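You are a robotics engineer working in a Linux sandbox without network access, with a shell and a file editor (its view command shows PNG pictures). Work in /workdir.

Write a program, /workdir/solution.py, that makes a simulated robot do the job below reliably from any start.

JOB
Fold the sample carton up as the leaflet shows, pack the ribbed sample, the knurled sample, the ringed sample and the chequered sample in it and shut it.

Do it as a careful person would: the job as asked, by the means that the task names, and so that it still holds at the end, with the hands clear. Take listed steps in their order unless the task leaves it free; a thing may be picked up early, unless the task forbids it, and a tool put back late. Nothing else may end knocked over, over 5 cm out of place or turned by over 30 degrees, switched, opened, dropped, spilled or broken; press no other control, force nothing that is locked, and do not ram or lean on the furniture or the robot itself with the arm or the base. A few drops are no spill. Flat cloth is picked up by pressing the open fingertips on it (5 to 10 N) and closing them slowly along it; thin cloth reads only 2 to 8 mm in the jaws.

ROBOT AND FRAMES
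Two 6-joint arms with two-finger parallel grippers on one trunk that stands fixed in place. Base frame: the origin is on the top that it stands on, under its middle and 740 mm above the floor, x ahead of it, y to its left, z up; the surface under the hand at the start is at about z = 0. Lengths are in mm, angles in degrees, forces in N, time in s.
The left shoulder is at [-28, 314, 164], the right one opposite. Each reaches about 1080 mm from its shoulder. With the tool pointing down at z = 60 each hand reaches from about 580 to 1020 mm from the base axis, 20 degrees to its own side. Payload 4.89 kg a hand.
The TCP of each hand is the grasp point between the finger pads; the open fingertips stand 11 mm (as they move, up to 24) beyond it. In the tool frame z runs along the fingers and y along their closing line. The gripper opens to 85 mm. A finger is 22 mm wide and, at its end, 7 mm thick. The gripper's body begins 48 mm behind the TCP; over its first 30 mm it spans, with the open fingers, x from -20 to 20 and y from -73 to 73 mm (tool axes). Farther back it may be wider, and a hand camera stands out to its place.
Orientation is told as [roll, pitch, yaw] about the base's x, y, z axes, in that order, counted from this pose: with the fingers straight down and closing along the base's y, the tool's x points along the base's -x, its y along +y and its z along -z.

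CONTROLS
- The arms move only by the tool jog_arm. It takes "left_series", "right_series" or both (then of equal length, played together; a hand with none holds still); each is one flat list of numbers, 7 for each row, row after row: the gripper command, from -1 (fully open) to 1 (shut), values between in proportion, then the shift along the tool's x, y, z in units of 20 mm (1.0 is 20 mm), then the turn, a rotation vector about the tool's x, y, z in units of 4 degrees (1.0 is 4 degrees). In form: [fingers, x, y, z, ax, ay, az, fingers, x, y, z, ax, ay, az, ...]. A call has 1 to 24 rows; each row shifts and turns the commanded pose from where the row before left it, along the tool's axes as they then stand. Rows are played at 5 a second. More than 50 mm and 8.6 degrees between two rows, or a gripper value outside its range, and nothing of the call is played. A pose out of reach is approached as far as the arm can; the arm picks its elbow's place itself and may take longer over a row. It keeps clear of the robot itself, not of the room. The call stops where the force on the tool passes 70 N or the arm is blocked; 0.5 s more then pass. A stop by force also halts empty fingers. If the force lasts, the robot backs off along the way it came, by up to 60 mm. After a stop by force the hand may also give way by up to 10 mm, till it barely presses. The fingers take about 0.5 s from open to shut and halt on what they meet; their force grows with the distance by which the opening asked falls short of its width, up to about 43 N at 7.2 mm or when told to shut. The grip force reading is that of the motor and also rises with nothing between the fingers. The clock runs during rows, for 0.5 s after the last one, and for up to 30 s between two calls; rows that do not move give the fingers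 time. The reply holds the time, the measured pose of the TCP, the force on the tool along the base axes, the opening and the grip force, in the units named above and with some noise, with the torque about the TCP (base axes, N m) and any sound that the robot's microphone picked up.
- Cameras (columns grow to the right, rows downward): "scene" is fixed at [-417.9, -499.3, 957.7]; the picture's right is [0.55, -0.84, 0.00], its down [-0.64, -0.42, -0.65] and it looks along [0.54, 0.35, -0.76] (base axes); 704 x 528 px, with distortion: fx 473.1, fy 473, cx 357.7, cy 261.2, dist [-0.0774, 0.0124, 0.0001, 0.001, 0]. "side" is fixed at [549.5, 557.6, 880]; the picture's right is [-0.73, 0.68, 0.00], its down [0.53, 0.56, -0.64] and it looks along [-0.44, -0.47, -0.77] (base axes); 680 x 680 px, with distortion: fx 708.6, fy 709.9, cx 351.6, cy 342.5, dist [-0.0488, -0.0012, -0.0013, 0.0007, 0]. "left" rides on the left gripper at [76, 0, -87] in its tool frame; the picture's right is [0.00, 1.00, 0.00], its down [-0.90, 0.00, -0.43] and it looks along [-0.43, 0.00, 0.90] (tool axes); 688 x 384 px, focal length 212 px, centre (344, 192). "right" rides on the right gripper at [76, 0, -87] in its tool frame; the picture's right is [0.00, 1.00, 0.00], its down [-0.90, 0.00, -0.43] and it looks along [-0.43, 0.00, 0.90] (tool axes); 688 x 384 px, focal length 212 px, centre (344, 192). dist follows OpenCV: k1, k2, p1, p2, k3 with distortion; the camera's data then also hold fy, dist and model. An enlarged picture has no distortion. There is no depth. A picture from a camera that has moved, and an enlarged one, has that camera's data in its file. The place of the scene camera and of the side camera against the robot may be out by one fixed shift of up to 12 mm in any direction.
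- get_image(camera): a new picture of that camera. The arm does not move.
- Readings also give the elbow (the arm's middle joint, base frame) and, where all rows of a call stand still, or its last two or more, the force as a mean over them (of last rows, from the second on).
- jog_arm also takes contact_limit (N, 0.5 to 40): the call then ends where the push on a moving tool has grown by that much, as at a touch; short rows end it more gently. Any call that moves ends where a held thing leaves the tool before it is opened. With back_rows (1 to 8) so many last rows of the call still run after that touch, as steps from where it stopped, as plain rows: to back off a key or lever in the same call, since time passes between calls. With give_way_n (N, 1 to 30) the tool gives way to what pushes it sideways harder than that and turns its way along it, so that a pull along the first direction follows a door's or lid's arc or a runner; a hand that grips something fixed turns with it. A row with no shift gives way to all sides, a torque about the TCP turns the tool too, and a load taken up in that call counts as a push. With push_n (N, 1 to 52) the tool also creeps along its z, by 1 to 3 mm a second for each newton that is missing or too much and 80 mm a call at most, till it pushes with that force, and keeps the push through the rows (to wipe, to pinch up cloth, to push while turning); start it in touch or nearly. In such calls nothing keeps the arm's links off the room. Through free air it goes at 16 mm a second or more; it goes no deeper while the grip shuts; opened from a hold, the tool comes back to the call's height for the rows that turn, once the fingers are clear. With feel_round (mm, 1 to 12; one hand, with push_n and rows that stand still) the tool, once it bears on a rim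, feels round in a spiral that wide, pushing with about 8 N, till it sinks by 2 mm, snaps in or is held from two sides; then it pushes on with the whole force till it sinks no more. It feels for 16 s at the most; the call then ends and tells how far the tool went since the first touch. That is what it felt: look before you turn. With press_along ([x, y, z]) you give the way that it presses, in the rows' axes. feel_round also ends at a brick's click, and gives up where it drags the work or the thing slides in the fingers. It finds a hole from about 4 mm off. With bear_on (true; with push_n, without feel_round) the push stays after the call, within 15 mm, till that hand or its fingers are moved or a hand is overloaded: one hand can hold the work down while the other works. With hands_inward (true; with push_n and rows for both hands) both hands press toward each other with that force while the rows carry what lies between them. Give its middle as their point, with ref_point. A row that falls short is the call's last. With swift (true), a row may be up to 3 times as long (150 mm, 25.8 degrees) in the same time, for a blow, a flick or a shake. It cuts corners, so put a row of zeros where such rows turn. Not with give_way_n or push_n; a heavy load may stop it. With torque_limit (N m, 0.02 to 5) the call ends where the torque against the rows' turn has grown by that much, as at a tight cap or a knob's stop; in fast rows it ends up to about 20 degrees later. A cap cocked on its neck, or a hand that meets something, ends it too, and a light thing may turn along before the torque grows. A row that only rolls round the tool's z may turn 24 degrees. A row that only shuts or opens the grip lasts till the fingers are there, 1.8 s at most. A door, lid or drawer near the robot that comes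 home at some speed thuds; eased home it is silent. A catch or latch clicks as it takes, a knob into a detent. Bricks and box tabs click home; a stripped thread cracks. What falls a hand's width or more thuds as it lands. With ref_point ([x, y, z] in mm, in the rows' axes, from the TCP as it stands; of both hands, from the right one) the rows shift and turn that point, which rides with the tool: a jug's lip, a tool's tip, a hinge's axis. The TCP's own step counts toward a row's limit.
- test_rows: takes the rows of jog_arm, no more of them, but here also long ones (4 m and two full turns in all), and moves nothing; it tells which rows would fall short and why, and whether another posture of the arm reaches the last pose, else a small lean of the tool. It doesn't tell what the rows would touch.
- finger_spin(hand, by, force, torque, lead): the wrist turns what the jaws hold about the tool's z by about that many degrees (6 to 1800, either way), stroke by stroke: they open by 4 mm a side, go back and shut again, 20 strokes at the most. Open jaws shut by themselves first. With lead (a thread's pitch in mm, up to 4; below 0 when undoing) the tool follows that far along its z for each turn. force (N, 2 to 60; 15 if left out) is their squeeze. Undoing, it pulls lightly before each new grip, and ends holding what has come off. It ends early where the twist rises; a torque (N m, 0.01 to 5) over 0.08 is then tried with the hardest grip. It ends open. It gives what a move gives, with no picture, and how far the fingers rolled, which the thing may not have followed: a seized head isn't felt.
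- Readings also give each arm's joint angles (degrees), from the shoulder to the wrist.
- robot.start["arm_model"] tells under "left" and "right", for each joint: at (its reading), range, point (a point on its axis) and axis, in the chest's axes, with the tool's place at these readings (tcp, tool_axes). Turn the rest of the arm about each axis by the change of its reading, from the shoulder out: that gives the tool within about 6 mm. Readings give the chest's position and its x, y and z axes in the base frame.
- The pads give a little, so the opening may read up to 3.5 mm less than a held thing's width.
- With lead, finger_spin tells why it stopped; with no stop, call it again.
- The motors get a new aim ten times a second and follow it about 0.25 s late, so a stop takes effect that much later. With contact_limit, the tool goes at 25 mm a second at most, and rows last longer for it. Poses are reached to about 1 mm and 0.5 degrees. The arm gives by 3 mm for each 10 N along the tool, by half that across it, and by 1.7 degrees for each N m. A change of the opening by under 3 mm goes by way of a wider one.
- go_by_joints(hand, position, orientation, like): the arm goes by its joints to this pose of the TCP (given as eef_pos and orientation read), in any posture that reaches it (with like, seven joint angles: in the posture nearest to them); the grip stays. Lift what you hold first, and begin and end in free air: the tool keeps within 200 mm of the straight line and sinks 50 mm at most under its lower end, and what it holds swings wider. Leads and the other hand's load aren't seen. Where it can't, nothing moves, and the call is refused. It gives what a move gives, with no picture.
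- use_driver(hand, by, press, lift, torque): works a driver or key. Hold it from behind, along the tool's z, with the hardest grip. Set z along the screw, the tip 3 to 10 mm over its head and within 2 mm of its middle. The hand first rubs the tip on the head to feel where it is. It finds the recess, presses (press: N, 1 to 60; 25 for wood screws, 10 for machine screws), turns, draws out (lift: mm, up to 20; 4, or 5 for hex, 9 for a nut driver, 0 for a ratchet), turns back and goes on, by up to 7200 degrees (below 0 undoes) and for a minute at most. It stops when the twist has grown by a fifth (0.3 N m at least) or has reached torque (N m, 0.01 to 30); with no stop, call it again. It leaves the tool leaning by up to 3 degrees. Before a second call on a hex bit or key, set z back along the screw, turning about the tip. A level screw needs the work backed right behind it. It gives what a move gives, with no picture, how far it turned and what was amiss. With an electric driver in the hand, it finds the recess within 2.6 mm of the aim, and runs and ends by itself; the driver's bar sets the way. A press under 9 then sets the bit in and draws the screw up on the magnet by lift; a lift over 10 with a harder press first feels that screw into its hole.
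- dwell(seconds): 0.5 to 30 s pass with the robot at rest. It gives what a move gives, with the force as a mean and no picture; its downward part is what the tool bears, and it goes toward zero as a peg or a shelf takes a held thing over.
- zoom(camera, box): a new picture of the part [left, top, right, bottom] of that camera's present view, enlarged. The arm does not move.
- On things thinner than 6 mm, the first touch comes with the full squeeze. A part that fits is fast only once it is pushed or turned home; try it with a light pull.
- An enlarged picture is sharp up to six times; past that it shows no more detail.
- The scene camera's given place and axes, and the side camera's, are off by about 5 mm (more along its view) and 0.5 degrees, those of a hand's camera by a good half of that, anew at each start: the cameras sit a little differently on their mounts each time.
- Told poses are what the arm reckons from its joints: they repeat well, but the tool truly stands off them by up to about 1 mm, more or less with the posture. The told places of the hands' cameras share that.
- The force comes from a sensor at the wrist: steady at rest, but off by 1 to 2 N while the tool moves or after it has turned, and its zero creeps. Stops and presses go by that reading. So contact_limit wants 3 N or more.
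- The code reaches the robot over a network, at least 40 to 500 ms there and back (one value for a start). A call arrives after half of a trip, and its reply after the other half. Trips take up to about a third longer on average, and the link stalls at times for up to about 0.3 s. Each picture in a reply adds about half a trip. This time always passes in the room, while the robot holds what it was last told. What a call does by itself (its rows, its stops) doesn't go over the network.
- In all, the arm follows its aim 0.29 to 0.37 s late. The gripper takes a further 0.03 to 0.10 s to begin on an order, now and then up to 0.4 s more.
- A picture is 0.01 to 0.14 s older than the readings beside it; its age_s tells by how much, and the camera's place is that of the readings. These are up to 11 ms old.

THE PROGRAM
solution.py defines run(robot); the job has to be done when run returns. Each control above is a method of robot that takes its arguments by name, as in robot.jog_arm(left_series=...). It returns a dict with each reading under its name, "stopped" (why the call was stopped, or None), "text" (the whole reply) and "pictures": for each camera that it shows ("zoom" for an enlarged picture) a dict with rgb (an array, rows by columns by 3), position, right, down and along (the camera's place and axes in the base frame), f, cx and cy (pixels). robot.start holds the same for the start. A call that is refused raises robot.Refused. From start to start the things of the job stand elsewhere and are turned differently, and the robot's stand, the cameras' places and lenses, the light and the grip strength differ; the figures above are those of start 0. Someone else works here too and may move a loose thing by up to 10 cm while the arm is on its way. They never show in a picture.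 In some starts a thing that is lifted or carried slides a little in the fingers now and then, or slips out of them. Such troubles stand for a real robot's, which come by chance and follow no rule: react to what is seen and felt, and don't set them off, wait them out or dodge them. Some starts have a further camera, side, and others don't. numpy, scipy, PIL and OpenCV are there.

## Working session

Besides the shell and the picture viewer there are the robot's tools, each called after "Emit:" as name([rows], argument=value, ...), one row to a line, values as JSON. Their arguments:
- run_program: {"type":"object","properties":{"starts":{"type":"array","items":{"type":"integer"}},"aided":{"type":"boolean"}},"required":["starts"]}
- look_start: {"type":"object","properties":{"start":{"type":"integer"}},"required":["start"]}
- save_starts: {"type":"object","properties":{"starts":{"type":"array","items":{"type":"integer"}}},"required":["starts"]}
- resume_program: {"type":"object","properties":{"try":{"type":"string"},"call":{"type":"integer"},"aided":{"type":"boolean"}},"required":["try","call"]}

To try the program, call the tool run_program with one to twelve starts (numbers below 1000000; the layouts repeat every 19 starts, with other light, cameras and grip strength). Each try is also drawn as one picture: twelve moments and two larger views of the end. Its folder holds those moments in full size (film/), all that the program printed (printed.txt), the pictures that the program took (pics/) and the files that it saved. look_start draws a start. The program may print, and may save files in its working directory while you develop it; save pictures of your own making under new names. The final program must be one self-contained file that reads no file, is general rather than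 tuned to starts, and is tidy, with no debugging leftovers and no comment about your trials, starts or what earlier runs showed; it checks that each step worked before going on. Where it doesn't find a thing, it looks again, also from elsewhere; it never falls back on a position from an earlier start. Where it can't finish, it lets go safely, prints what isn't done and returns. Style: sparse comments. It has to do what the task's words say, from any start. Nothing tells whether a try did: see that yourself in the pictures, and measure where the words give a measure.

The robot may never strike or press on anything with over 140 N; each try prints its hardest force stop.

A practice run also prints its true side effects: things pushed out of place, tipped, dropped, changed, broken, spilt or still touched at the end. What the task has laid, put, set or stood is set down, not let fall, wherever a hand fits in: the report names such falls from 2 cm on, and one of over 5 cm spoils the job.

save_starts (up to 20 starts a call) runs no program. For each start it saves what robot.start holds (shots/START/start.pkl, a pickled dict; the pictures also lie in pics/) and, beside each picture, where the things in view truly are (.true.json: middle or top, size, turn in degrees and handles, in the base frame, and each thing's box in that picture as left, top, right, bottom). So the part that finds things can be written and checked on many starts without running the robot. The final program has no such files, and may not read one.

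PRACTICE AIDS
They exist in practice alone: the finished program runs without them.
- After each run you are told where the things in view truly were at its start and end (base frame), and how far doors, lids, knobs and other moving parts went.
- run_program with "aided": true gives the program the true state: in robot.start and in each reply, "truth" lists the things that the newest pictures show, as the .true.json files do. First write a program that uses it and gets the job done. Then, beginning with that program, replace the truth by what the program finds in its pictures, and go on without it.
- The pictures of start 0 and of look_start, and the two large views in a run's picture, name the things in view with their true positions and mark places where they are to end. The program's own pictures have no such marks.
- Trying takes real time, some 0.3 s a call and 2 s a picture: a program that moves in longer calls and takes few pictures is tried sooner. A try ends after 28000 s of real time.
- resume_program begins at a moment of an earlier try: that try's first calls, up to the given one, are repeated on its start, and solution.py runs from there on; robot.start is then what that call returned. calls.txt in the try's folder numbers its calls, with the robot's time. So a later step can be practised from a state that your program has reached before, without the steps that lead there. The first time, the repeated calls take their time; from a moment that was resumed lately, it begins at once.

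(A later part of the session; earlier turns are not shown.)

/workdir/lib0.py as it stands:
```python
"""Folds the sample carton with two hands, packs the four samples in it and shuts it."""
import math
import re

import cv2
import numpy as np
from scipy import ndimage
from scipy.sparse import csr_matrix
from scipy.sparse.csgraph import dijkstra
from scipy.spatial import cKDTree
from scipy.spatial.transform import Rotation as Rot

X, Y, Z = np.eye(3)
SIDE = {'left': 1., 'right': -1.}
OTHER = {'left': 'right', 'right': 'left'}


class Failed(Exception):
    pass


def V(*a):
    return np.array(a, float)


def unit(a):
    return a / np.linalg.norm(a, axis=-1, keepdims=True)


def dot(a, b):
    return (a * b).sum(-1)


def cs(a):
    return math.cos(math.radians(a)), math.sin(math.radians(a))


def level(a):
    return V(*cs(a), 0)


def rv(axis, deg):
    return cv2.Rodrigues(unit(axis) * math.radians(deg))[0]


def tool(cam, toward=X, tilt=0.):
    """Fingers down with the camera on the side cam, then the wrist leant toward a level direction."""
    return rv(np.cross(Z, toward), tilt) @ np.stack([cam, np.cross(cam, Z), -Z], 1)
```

```bash
cd /workdir && ls && wc -l *.py && cat mk.sh
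```

```text
__pycache__
a.png
act.py
b.png
bak
c.png
chk.py
chk2.py
core.py
dbg.py
dry.py
e.py
kin.py
last.sh
layouts.py
lib0.py
mk.sh
model.py
mont.py
ops.py
pics
plan.py
r.png
runs
shots
solution.py
start0
tmp
vis.py
   121 act.py
    20 chk.py
    22 chk2.py
   123 core.py
    31 dbg.py
    26 dry.py
    34 e.py
   115 kin.py
    11 layouts.py
    50 lib0.py
    79 model.py
    12 mont.py
   164 ops.py
   343 plan.py
  1098 solution.py
    16 vis.py
  2265 total
cat lib0.py kin.py core.py model.py ops.py act.py plan.py dbg.py e.py > solution.py; python3 -m py_compile solution.py
```

```bash
cd /workdir && cat lib0.py kin.py core.py
```

```text
"""Folds the sample carton with two hands, packs the four samples in it and shuts it."""
import math
import re

import cv2
import numpy as np
from scipy import ndimage
from scipy.sparse import csr_matrix
from scipy.sparse.csgraph import dijkstra
from scipy.spatial import cKDTree
from scipy.spatial.transform import Rotation as Rot

X, Y, Z = np.eye(3)
SIDE = {'left': 1., 'right': -1.}
OTHER = {'left': 'right', 'right': 'left'}


class Failed(Exception):
    pass


def V(*a):
    return np.array(a, float)


def unit(a):
    return a / np.linalg.norm(a, axis=-1, keepdims=True)


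def dot(a, b):
    return (a * b).sum(-1)


def cs(a):
    return math.cos(math.radians(a)), math.sin(math.radians(a))


def level(a):
    return V(*cs(a), 0)


def rv(axis, deg):
    return cv2.Rodrigues(unit(axis) * math.radians(deg))[0]


def tool(cam, toward=X, tilt=0.):
    """Fingers down with the camera on the side cam, then the wrist leant toward a level direction."""
    return rv(np.cross(Z, toward), tilt) @ np.stack([cam, np.cross(cam, Z), -Z], 1)


# The arms

LIMITS = np.array([[-170, 170], [-95, 112], [2, 164], [-66, 273], [-170, 170], [-175, 175]], float)


def arm_ik(h, P, R):
    """Elbow-up joint angles (N, 6), a reach mask and the link points for TCP poses."""
    s = SIDE[h]
    foot = V(60, 420 * s, 164)
    z = R[:, :, 2]
    w = P - z * 242
    r = np.hypot(w[:, 0] - foot[0], w[:, 1] - foot[1])
    a = np.arctan2(w[:, 1] - foot[1], w[:, 0] - foot[0]) + s * np.arcsin(134 / np.maximum(r, 135))
    d = np.stack([np.cos(a), np.sin(a), 0 * a], 1)
    n = np.stack([-d[:, 1], d[:, 0], 0 * a], 1)
    a5 = np.cross(z, n)
    a5 /= np.maximum(np.linalg.norm(a5, axis=1), 1e-6)[:, None]
    w1 = w - a5 * 100
    x, y = dot(w1 - foot, d), w1[:, 2] - foot[2]
    c = (x * x + y * y - 425 ** 2 - 392 ** 2) / (2 * 425 * 392)
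    ok = (r > 136) & (abs(c) < 1)
    c = np.clip(c, -1, 1)
    q3 = np.arccos(c)
    q2 = np.arctan2(x, y) - np.arctan2(392 * np.sin(q3), 425 + 392 * c)
    q4 = q2 + q3 + np.pi / 2 - np.arctan2(dot(a5, d), a5[:, 2])
    q5 = np.arccos(np.clip(-s * dot(z, n), -1, 1))
    q6 = -s * np.arctan2(dot(R[:, :, 1], a5), -dot(R[:, :, 0], a5))
    q = np.degrees(np.stack([-s * a, q2, q3, q4, q5, q6], 1))
    q[:, 0] = (q[:, 0] + 180) % 360 - 180
    q[:, 3] = (q[:, 3] + 76) % 360 - 76
    elbow = foot + 425 * (d * np.sin(q2)[:, None] + Z * np.cos(q2)[:, None])
    return q, ok, (foot + 0 * w, -s * n, elbow, w1, w, a5)


def arm_fk(h, q):
    s = SIDE[h]
    q1, q2, q3, q4, q5, q6 = np.radians(q).T[:, :, None]
    d = X * np.cos(q1) - Y * s * np.sin(q1)
    m = s * np.cross(d, Z)
    along = lambda a: d * np.sin(a) + Z * np.cos(a)
    a5 = along(q2 + q3 + np.pi / 2 - q4)
    z = m * np.cos(q5) + along(q2 + q3 + np.pi - q4) * np.sin(q5)
    x = -a5 * np.cos(q6) + s * np.cross(z, a5) * np.sin(q6)
    P = V(60, 420 * s, 164) + 425 * along(q2) + 392 * along(q2 + q3) + 134 * m + 100 * a5 + 242 * z
    return P, np.stack([x, np.cross(z, x), z], 2)


def tip_z(w):
    return np.interp(w, [0, 20, 42, 65, 85], [24, 23.6, 21.7, 17.3, 11])


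def hand_balls(w):
    t, f, B = tip_z(w), w / 85, []
    for s in (-1, 1):
        B += [[0, s * (w / 2 + 2), t - 10, 11], [0, s * (w / 2 + 2), t - 26, 12], [0, s * (w / 2 + 17), t - 50, 17],
              [0, s * (39 + 27 * f), -45 - 18 * f, 15], [0, s * (53 + 11 * f), -64 - 21 * f, 14]]
    B += [[0, 0, -62, 20], [0, 22, -82, 22], [0, -22, -82, 22], [0, 0, -120, 39], [0, 0, -150, 39],
          [-43, 0, -103, 23], [78, 0, -102, 22], [52, 0, -117, 14]]
    return np.array(B, float)


def chain(a, b, r, n):
    t = np.linspace(0, 1, n)[:, None]
    c = a[..., None, :] + (b - a)[..., None, :] * t
    return np.concatenate([c, np.full(c.shape[:-1] + (1,), r)], -1).astype(np.float32)


class Arm:
    """An arm at N poses, as rows of balls (x, y, z, radius)."""

    def __init__(self, h, P, R, w=0.):
        P, R = np.reshape(P, (-1, 3)), np.reshape(R, (-1, 3, 3))
        self.q, self.ok, (foot, m, e, w1, wc, a5) = arm_ik(h, P, R)
        z = R[:, :, 2]
        H = np.stack([hand_balls(x) for x in w]) if np.ndim(w) else hand_balls(w)[None]
        c = H[..., :3] @ R.transpose(0, 2, 1) + P[:, None]
        self.hand = np.concatenate([c, H[..., 3:] + 0 * c[..., :1]], -1).astype(np.float32)
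        cat = lambda *a: np.concatenate(a, 1)
        self.root = cat(chain(foot - Z * 130, foot + Z * 15, 68, 4), chain(foot + m * 50, foot + m * 150, 74, 3),
                        chain(foot + m * 138, e + m * 138, 66, 9)[:, 1:])
        self.fore = cat(chain(e + m * 150, e, 66, 3), chain(e + m * 7, w1 - m * 134, 55, 10)[:, 1:])
        self.wrist = cat(chain(w1 - m * 140, w1, 43, 4), chain(w1 + a5 * 45, wc, 43, 2), chain(wc - z * 20, wc + z * 65, 41, 3))
        self.end = cat(self.wrist, self.hand)
        self.all = cat(self.root, self.fore, self.end)

    def room(self):
        """Millimetres to spare from the arm's own limits, its own links and the mast."""
        joints = np.minimum(self.q - LIMITS[:, 0], LIMITS[:, 1] - self.q).min(1)
        bent = np.minimum(self.q[:, 4], 180 - self.q[:, 4]) - 15
        r = np.min([4 * joints, 4 * bent, gap(self.end, self.root) - 19, gap(self.hand, self.fore) - 13,
                    gap(self.all[:, 7:], MAST), (self.end[:, :9, 2] - self.end[:, :9, 3]).min(1) - 10], 0)
        return np.where(self.ok, r, -200)


def gap(A, B):
    a, b = A[..., :3], np.swapaxes(B[..., :3], -1, -2)
    d2 = (a * a).sum(-1)[..., None] + (b * b).sum(-2)[..., None, :] - 2 * (a @ b)
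    return (np.sqrt(np.maximum(d2, 0)) - A[..., 3:] - B[..., None, :, 3]).min((-1, -2))


MAST = np.vstack([chain(V(0, 0, 20), V(0, 0, 70), 47, 2), chain(V(-90, 0, 108), V(50, 0, 108), 32, 6),
                  chain(V(0, 0, 120), V(-120, 0, 640), 25, 16)])


def block_gap(B, block):
    """Distance of balls to a block (x, y, yaw, half length, half depth, height, run of its sloping front)."""
    x, y, yaw, hl, hd, top, run = block
    c, s = math.cos(math.radians(yaw)), math.sin(math.radians(yaw))
    dx, dy = B[..., 0] - x, B[..., 1] - y
    a, b, z = dx * c + dy * s, dy * c - dx * s, B[..., 2]
    out = np.maximum(abs(b) - hd, z - top)
    out = np.maximum(out, (z * run - (b + hd) * top) / math.hypot(top, run))
    side = abs(a) - hl
    d = np.where((out > 0) & (side > 0), np.hypot(out, side), np.maximum(out, side))
    return (d - B[..., 3]).min(-1)


def tip_corner(R, way):
    """From the middle of the shut fingertips to their corner that leads along way."""
    return sum(R[:, i] * half * np.clip(200 * (R[:, i] @ way), -1, 1) for i, half in ((0, 11), (1, 6.5)))


class Path:
    """Fingertip places, tool axes and openings."""

    def __init__(self, steps):
        self.tip, self.R, self.w = (np.array(x, float) for x in zip(*steps))

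    def __len__(self):
        return len(self.w)

    def __iter__(self):
        return zip(self.tip, self.R, self.w)

    def __getitem__(self, i):
        return Path([(self.tip[k], self.R[k], self.w[k]) for k in np.atleast_1d(np.arange(len(self))[i])])

    def __add__(self, other):
        return Path([*self, *other])

    def shifted(self, d):
        return Path(zip(self.tip + d, self.R, self.w))

    def placed(self, at):
        return Path(zip(to_base(at, self.tip), rv(Z, at[2]) @ self.R, self.w))

    def opened(self, w):
        """The same poses of the wrist with another opening."""
        return Path(zip(self.tcp + self.R[:, :, 2] * tip_z(w), self.R, np.full(len(self), w)))

    def few(self, n):
        return self[np.unique(np.linspace(0, len(self) - 1, n).astype(int))]

    @property
    def tcp(self):
        return self.tip - self.R[:, :, 2] * tip_z(self.w)[:, None]

    def arm(self, h):
        return Arm(h, self.tcp, self.R, self.w)

    def dense(self, step=45., turn=8.):
        out = [next(iter(self))]
        for (p, R, w), (q, Q, v) in zip(self, list(self)[1:]):
            r = Rot.from_matrix(R.T @ Q).as_rotvec()
            far = np.linalg.norm(q - Q[:, 2] * tip_z(v) - p + R[:, 2] * tip_z(w))
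            n = max(1, math.ceil(far / step), math.ceil(np.degrees(np.linalg.norm(r)) / turn))
            out += [(p + (q - p) * k / n, R @ cv2.Rodrigues(r * k / n)[0], w + (v - w) * k / n) for k in range(1, n + 1)]
        return Path(out)

    def rows(self):
        P, R, out = self.tcp, self.R, []
        for k in range(1, len(self)):
            out += [np.clip(1 - 2 * self.w[k] / 85, -1, 1), *(R[k - 1].T @ (P[k] - P[k - 1]) / 20),
                    *(Rot.from_matrix(R[k - 1].T @ R[k]).as_rotvec(degrees=True) / 4)]
        return [float(x) for x in out]


def pose(tip, R, w=0.):
    return Path([(tip, R, w)])


def joined(paths):
    return Path(step for path in paths for step in path)


class Hands:
    """Plays paths and keeps track of where the hands were told to be."""

    def __init__(self, robot):
        self.robot, self.last, self.clicks = robot, robot.start, 0
        self.at = {h: self.read(h, self.width(h)) for h in SIDE}

    def read(self, h, w=None):
        w = self.at[h].w[0] if w is None else w
        R = Rot.from_euler('xyz', self.last[h + '_orientation'], degrees=True).as_matrix() * (-1, 1, -1)
        return pose(V(*self.last[h + '_eef_pos']) + R[:, 2] * tip_z(w), R, w)

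    def force(self, h):
        return V(*self.last[h + '_wrist_force'])

    def width(self, h):
        return self.last[h + '_grip_width']

    def play(self, paths, step=45., carrying=False, **options):
        """Runs the paths; tells why if the robot stopped on the way."""
        for _ in range(60):
            paths = {h: (self.at[h] + p).dense(step) for h, p in paths.items()}
            n = max(map(len, paths.values()))
            paths = {h: p[np.minimum(np.arange(n), len(p) - 1)] for h, p in paths.items()}
            self.last = self.robot.jog_arm(**{h + '_series': p[:25].rows() for h, p in paths.items()}, **options)
            self.clicks += str(self.last.get('heard')).count('click')
            stop = self.last['stopped']
            row = re.search(r'row (\d+)', stop or '')
            done = min(n - 1, int(row[1]) if row else 24)
            for h, p in paths.items():
                off = np.linalg.norm(self.read(h, p.w[done]).tip - p.tip[done])
                if not stop and 'push_n' not in options and off > 5 + np.linalg.norm(self.force(h)) / 2:
                    stop = 'the %s arm fell short' % h
            for h, p in paths.items():
                self.at[h] = self.read(h, p.w[done]) if stop or 'push_n' in options else p[done]
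            # Card that springs off a pushing finger counts as a lost load; that is no reason to end.
            if stop and (carrying or 'left the tool' not in stop):
                return stop
            if not stop and done == n - 1:
                return None
            paths = {h: p[done + (not stop):] for h, p in paths.items()}
        return 'the hands make no headway'

    def must(self, paths, **options):
        stop = self.play(paths, **options)
        if stop:
            raise Failed(stop)

    def grip(self, h, w):
        self.must({h: self.at[h].opened(w)[[0, 0, 0]]})

    def dwell(self, seconds):
        self.last = self.robot.dwell(seconds=seconds)
```

```bash
cd /workdir && cat model.py ops.py
```

```text
# The carton, in a frame at the middle of its base: u along x, v along y toward the front wall

def mirrored(half):
    return half + [(-u, v) for u, v in half[::-1]]


def blank():
    """Each panel of the flat blank: parent, a point on its crease, the way out from there, outline."""
    P = {'base': (None, None, None, mirrored([(81.5, -86.5), (81.5, 86.5)])),
         'front': ('base', (0, 86.5), Y, mirrored([(83, 86.5), (83, 138)])),
         'top': ('front', (0, 138), Y, mirrored([(79, 138), (79, 145.5)])),
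         'inner': ('top', (0, 145.5), Y, mirrored([(78, 145.5), (76, 192.7)])),
         'back': ('base', (0, -86.5), -Y, mirrored([(83, -137.5), (83, -86.5)])),
         'lid': ('back', (0, -137.5), -Y, mirrored([(76.5, -300.5), (76.5, -137.5)])),
         'flap': ('lid', (0, -300.5), -Y, mirrored([(60, -344), (71, -300.5)]))}
    for s in (1, -1):
        P['side', s] = 'base', (81.5 * s, 0), X * s, [(u * s, v) for u, v in ((81.5, -83), (131.5, -83), (131.5, 83), (81.5, 83))]
        P['wing', s] = 'lid', (76.5 * s, 0), X * s, [
            (u * s, v) for u, v in ((76.5, -293), (119.5, -276), (119.5, -189), (100, -160), (76.5, -142))]
        for t in (1, -1):
            P['ear', s, t] = ('side', s), (0, 83 * t), Y * t, [
                (u * s, v * t) for u, v in ((84, 83), (130.5, 83), (130.5, 121), (120.5, 141), (84, 141))]
    return P


PANELS = blank()


class Shape:
    """The carton in its own frame with its creases at the given angles."""

    def __init__(self, folds):
        self.folds, self.T, self.raised = folds, {}, []
        rim = []
        for name, (parent, crease, out, outline) in PANELS.items():
            R, t = np.eye(3), 0 * Z
            if parent:
                c, Q = V(*crease, 1.5), rv(np.cross(out, Z), folds.get(name, 0))
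                R, t = self.T[parent]
                R, t = R @ Q, R @ (c - Q @ c) + t
            self.T[name] = R, t
            corners = self.points(name, outline)
            if corners[:, 2].max() > 4:
                self.raised.append(name)
            for a, b in zip(corners, np.roll(corners, 1, 0)):
                rim += list(np.linspace(a, b, 1 + int(np.linalg.norm(a - b) / 25), endpoint=False))
        self.rim = np.array(rim)

    def points(self, name, uv, z=1.5):
        R, t = self.T[name]
        return np.c_[uv, np.full(len(uv), z)] @ R.T + t

    def __getitem__(self, name):
        return self.folds.get(name, 0)

    def but(self, changes):
        return Shape({**self.folds, **changes})

    def gap(self, balls):
        """Distance of rows of balls to the raised panels."""
        d = np.full(len(balls), 99.)
        for name in self.raised:
            (R, t), uv = self.T[name], np.array(PANELS[name][3])
            p = (balls[..., :3] - t) @ R
            off = p - np.clip(p, [*uv.min(0), 0], [*uv.max(0), 3])
            d = np.minimum(d, (np.linalg.norm(off, axis=-1) - balls[..., 3]).min(-1))
        return d


def to_base(at, p):
    return p @ rv(Z, at[2]).T + V(at[0], at[1], 0)


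def to_carton(at, p):
    q = np.array(p, float)
    q[..., :3] = (q[..., :3] - V(at[0], at[1], 0)) @ rv(Z, at[2])
    return q


def pry_path(hinge, out, depth, R, over=0., top=52):
    """A shut finger bears on a flat panel's edge, takes it up by friction and lets it go."""
    arc = [(a, depth - over) for a in (0, 1, 3, 7, 12, *range(17, top, 7), top, top)] + [(top, depth + 8), (top * .6, depth + 16)]
    back = -tip_corner(R, -out - Z)
    return Path((hinge + (out * cs(a)[0] + Z * cs(a)[1]) * r + (out * cs(a)[1] - Z * cs(a)[0]) * 1.3 + back, R, 0.)
                for a, r in arc)


def fold_path(hinge, out, depth, R, top):
    """The finger gets under the raised edge and pushes the panel over to the angle top."""
    reach = depth - 12
    points = [out * (depth + 8) + Z * 2]
    for a in (18, 26, 34, 43, 53, 65, 78):
        points.append(out * (depth * cs(a)[0] + 1.5 * cs(a)[1]) + Z * np.clip(depth * cs(a)[1] - 13, 2, reach))
    for a in np.linspace(90, top, 8):
        points.append((out * cs(a)[0] + Z * cs(a)[1]) * reach + (out * cs(a)[1] - Z * cs(a)[0]) * 1.5)
    return Path((hinge + p - tip_corner(R, -out - Z), R, 0.) for p in points)


def ear_path(s, t, cam, lean):
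    """The nearly shut fingers take an ear like a fork and turn it round its hinge."""
    def step(a, w=4.5, z=27., aside=0.):
        d = Y * t * cs(a)[0] - X * s * cs(a)[1]
        tilt = lean @ d
        return V(s * (81.5 + aside), t * 83, z) + d * (50 - .35 * tilt), tool(d * cam, d, tilt), w
    return Path([step(-5, 44, 62, 4), step(-5, 44, 27, 4), step(-4, 20, 27, 2), step(0)] +
                [step(a) for a in [*np.linspace(0, 156, 21), *[156] * 8, *np.linspace(156, 94, 9)]] +
                [step(90, 30), step(90, 30), step(90, 30, 65)])


def front_edge(u):
    return 47.2 if abs(u) < 12 else 50.2


def stand_path(u, R):
    """The finger's side takes up the lifted edge of the three front panels, which bend at their foot."""
    chord = 59 + front_edge(u)
    arc = [(0, chord + 8, 0)] + [(a, chord - np.interp(a, [0, 18], [2, 3]), 4) for a in (3, 4, 6, 9, 12, 16, 20, 25, 30, 35, 40, 46, 52, 58, 58, 58)]
    arc += [(50, chord, 8), (35, chord + 6, 12), (25, chord + 16, 12)]
    return Path((V(u, 86.5 + r * cs(a)[0], max(1.5, r * cs(a)[1] - sink)) - tip_corner(R, -Y - Z), R, 0.) for a, r, sink in arc)


def roll_path(u, R):
    """A finger rolls the raised front panels over the ears; the two fingers then close on the double wall."""
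    way = lambda a: Y * cs(a)[0] + Z * cs(a)[1]
    steps = [(165 + front_edge(u), 2, 0), (161 + front_edge(u), 2, 0)]
    for b in (32, 39, 46, 53, 60, 70, 80, *range(90, 163, 8), 163, 164, 165, 166, 167, 168, *range(176, 217, 8)):
        foot, top = np.interp(b, [32, 122], [16, 90]), np.interp(b, [32, 122, 162, 192], [4, 12, 52, 80])
        r = np.interp(b, [90, 114, 162, 164, 168, 216], [front_edge(u), 18, 18, 37, 32, 30])
        _, v, z = V(0, 86.5, 1.5) + way(foot) * 51.5 + way(foot + top) * 7.5 + way(b) * r + way(b - 90) * 1.5
        w = np.interp(b, [164, 168], [0, 50])
        steps.append((v + np.interp(b, [90, 130], [12.5, 6.5]) + w / 2, max(2, z - np.interp(b, [90, 114], [19, 0])), w))
    steps += [(83, z, w) for z, w in ((31, 48), (27, 46), (23, 44), (20, 40), (19, 30), (19, 18), (19, 7), (19, 7), (19, 7))]
    return Path((V(u, v, z - tip_corner(R, -Z)[2]), R, w) for v, z, w in steps)


def on_lid(p, back, lid, flap=0.):
    """Where a point of the flat blank beyond the back crease gets to with the creases at these angles."""
    for v, a in ((-300.5, flap), (-137.5, lid), (-86.5, back)):
        p = V(0, v, 1.5) + rv(-X, a) @ (p - V(0, v, 1.5))
    return p


def lift_path(s, cam, first, last):
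    """A pinch on a wing, which pivots between the pads, swings the lid and the back wall up."""
    def step(a, lean, w=0., off=0.):
        R = tool(Y * cam, Y, lean)
        return on_lid(V(s * 74, -240, 34), min(a, 90), max(0, a - 90)) + R[:, 2] * (9 - off), R, w
    up = [step(a, first + (last - first) * a / 92) for a in np.linspace(0, 92, 20)]
    back = [step(92 - a, last - a) for a in (0, 0, 7, 14, 21, 28, 35)]
    return Path([step(0, first, 30, 40), step(0, first, 30), *[step(0, first)] * 3, *up, *back,
                 *[step(57, last - 35, 30)] * 3, step(57, last - 35, 30, 45)])


def lid_pose(u, R, lid):
    """One open finger bears on the lid; the other comes to stand behind the back wall."""
    ahead = R[:, 1] * np.sign(R[1, 1])
    r = np.interp(lid, [0, 30, 68, 90], [141, 70, 69, 64])
    return pose(on_lid(V(u, -137.5 - r, 0), 90, lid) - ahead * np.interp(lid, [0, 15, 55, 68, 90], [45, 41.5, 41.5, 39, 35])
                - tip_corner(R * (1, 0, 1), Y - Z), R, 70.)


def shut_path(u, R):
    ahead = R[:, 1] * np.sign(R[1, 1])
    behind = Path((on_lid(V(u, -300.5, 0), a, 0) + R[:, 2] * 22 - ahead * 47.5, R, 70.) for a in range(32, 90, 7))
    return sum((lid_pose(u, R, a) for a in range(0, 57, 4)), behind)


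def tuck_pose(u, R, lid, flap):
    return pose(on_lid(V(u, -322, 0), 90, lid, flap) - tip_corner(R, -Y - Z), R)


BASE_SPOTS = [(u, v, 3) for u in (-45, 0, 45) for v in (-62, -30, 0, 30, 62)]
LID_SPOTS = [(u, v, 3) for u in (-40, 0, 40) for v in (-160, -200, -240, -275)]
WALL_SPOTS = [(u, 84, 54.5) for u in (-55, -28, 0, 28, 55)]


def flat_spots(shape):
    front = [(u, v, 3) for u in (-50, 0, 50) for v in (115, 172)]
    return BASE_SPOTS + LID_SPOTS + ([] if 'inner' in shape.raised else front)


def panel_task(shape, name, depth, top, along, spots):
    _, crease, out, _ = PANELS[name]
    edge, ways = abs(np.cross(Z, out)), []
    for x in along:
        hinge = V(*crease, 1.5) + edge * x
        near = [s for s in spots if abs(V(*s) @ edge - x) <= 75]
        for cam in (1, -1):
            for tilt in (0, 15, -15, 30, -30):
                R = tool(out * cam, edge, tilt)
                path = pry_path(hinge, out, depth, R)[0].shifted(out * 8 + Z * 4) + fold_path(hinge, out, depth, R, top)
                ways.append(dict(cost=abs(tilt), path=path, spots=near, args=(hinge, out, depth, R), top=top))
    return Task(name, ways, [shape] + [shape.but({name: a}) for a in (12, 50, 90, 120, top)])


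def ear_task(shape, s, t):
    name = 'ear', s, t
    leans = [V(x, y, 0) for x in (0, 15, 30, -15) for y in (0, 15, -15, 30, -30)]
    ways = [dict(cost=np.linalg.norm(lean), path=ear_path(s, t, cam, lean), spots=flat_spots(shape))
            for cam in (1, -1) for lean in leans]
    return Task(name, ways, [shape] + [shape.but({name: a, ('side', s): 88}) for a in (45, 90, 125, 156)])


def stand_task(shape):
    ways = [dict(cost=abs(tilt) + 10 * (u == 0), path=stand_path(u, R)[0].shifted(Z * 2.7) + stand_path(u, R), args=(u, R),
                 spots=[s for s in BASE_SPOTS if abs(s[0] - u) < 50])
            for u in (0, 42, -42) for cam in (1, -1) for tilt in (0, 15, -15, 30, -30) for R in [tool(Y * cam, X, tilt)]]
    return Task('front', ways, [shape.but({'front': a, 'top': b, 'inner': b}) for a, b in ((0, 0), (10, 8), (25, 12), (50, 10))])


def roll_task(shape):
    presses = [pose(V(u, 82.5, 64) - tip_corner(R, -Z), R) for u in (0, 28, -28, 52, -52) for R, tilt in HOLDS if tilt < 40]
    ways = [dict(cost=abs(tilt), path=roll_path(u, R), spots=[s for s in BASE_SPOTS if s[1] <= 0], stay=roll_path(u, R)[-1])
            for u in (0, 42, -42) for cam in (1, -1) for tilt in (0, 15, -15, 30, -30) for R in [tool(X * cam, X, tilt)]]
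    shapes = [shape.but({'front': a, 'top': b, 'inner': c}) for a, b, c in ((15, 0, 0), (45, 10, 10), (90, 15, 15), (90, 70, 20))]
    return Task('inner', ways, shapes, presses)


def lift_task(shape):
    ways = [dict(cost=abs(first) + abs(last - 40), path=lift_path(s, cam, first, last), spots=BASE_SPOTS + WALL_SPOTS)
            for s in (1, -1) for cam in (1, -1) for first in (0, -15, 15, 30) for last in (40, 48)]
    return Task('back', ways, [shape.but({'back': a}) for a in (0, 20, 45, 70, 90)])


def shut_task(shape):
    leans = (0, 15, -15, 30, -30)
    tucks = [(u, rv(Y, aside) @ tool(Y * cam, Y, ahead)) for u in (0, 25, -25) for cam in (1, -1) for ahead in (12, 25) for aside in leans]
    then = [tuck_pose(u, R, 68, 25).shifted(Y * 38 + Z * 8) + tuck_pose(u, R, 68, 53) + tuck_pose(u, R, 79, 102) for u, R in tucks]
    ways = [dict(cost=abs(aside), path=shut_path(u, R), spots=WALL_SPOTS, args=(u, R), stay=lid_pose(u, R, 68) + lid_pose(u, R, 90))
            for u in (0, 25, -25) for cam in (1, -1) for aside in leans[:3] for R in [rv(Y, aside) @ tool(X * cam, -Y, 28)]]
    shapes = [shape.but({'back': a, 'lid': b, 'flap': 38}) for a, b in ((45, 0), (70, 0), (90, 0), (90, 25), (90, 35), (90, 43), (90, 50), (90, 57))]
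    return Task('lid', ways, shapes, then, tucks)


SLOTS = [(V(6, -46, 0), X), (V(46, 6, 0), Y), (V(-46, -6, 0), Y), (V(-6, 46, 0), X)]


def sample_pose(foot, across, cam, tilt, w):
    """The fingers about a sample that stands at foot, closing along across."""
    R = tool(np.cross(across, Z) * cam, np.cross(across, Z) * cam, tilt)
    return pose(foot + Z * (3.5 - tip_corner(R, -Z)[2]) - np.cross(across, Z) * cam * tilt / 7, R, w)
```

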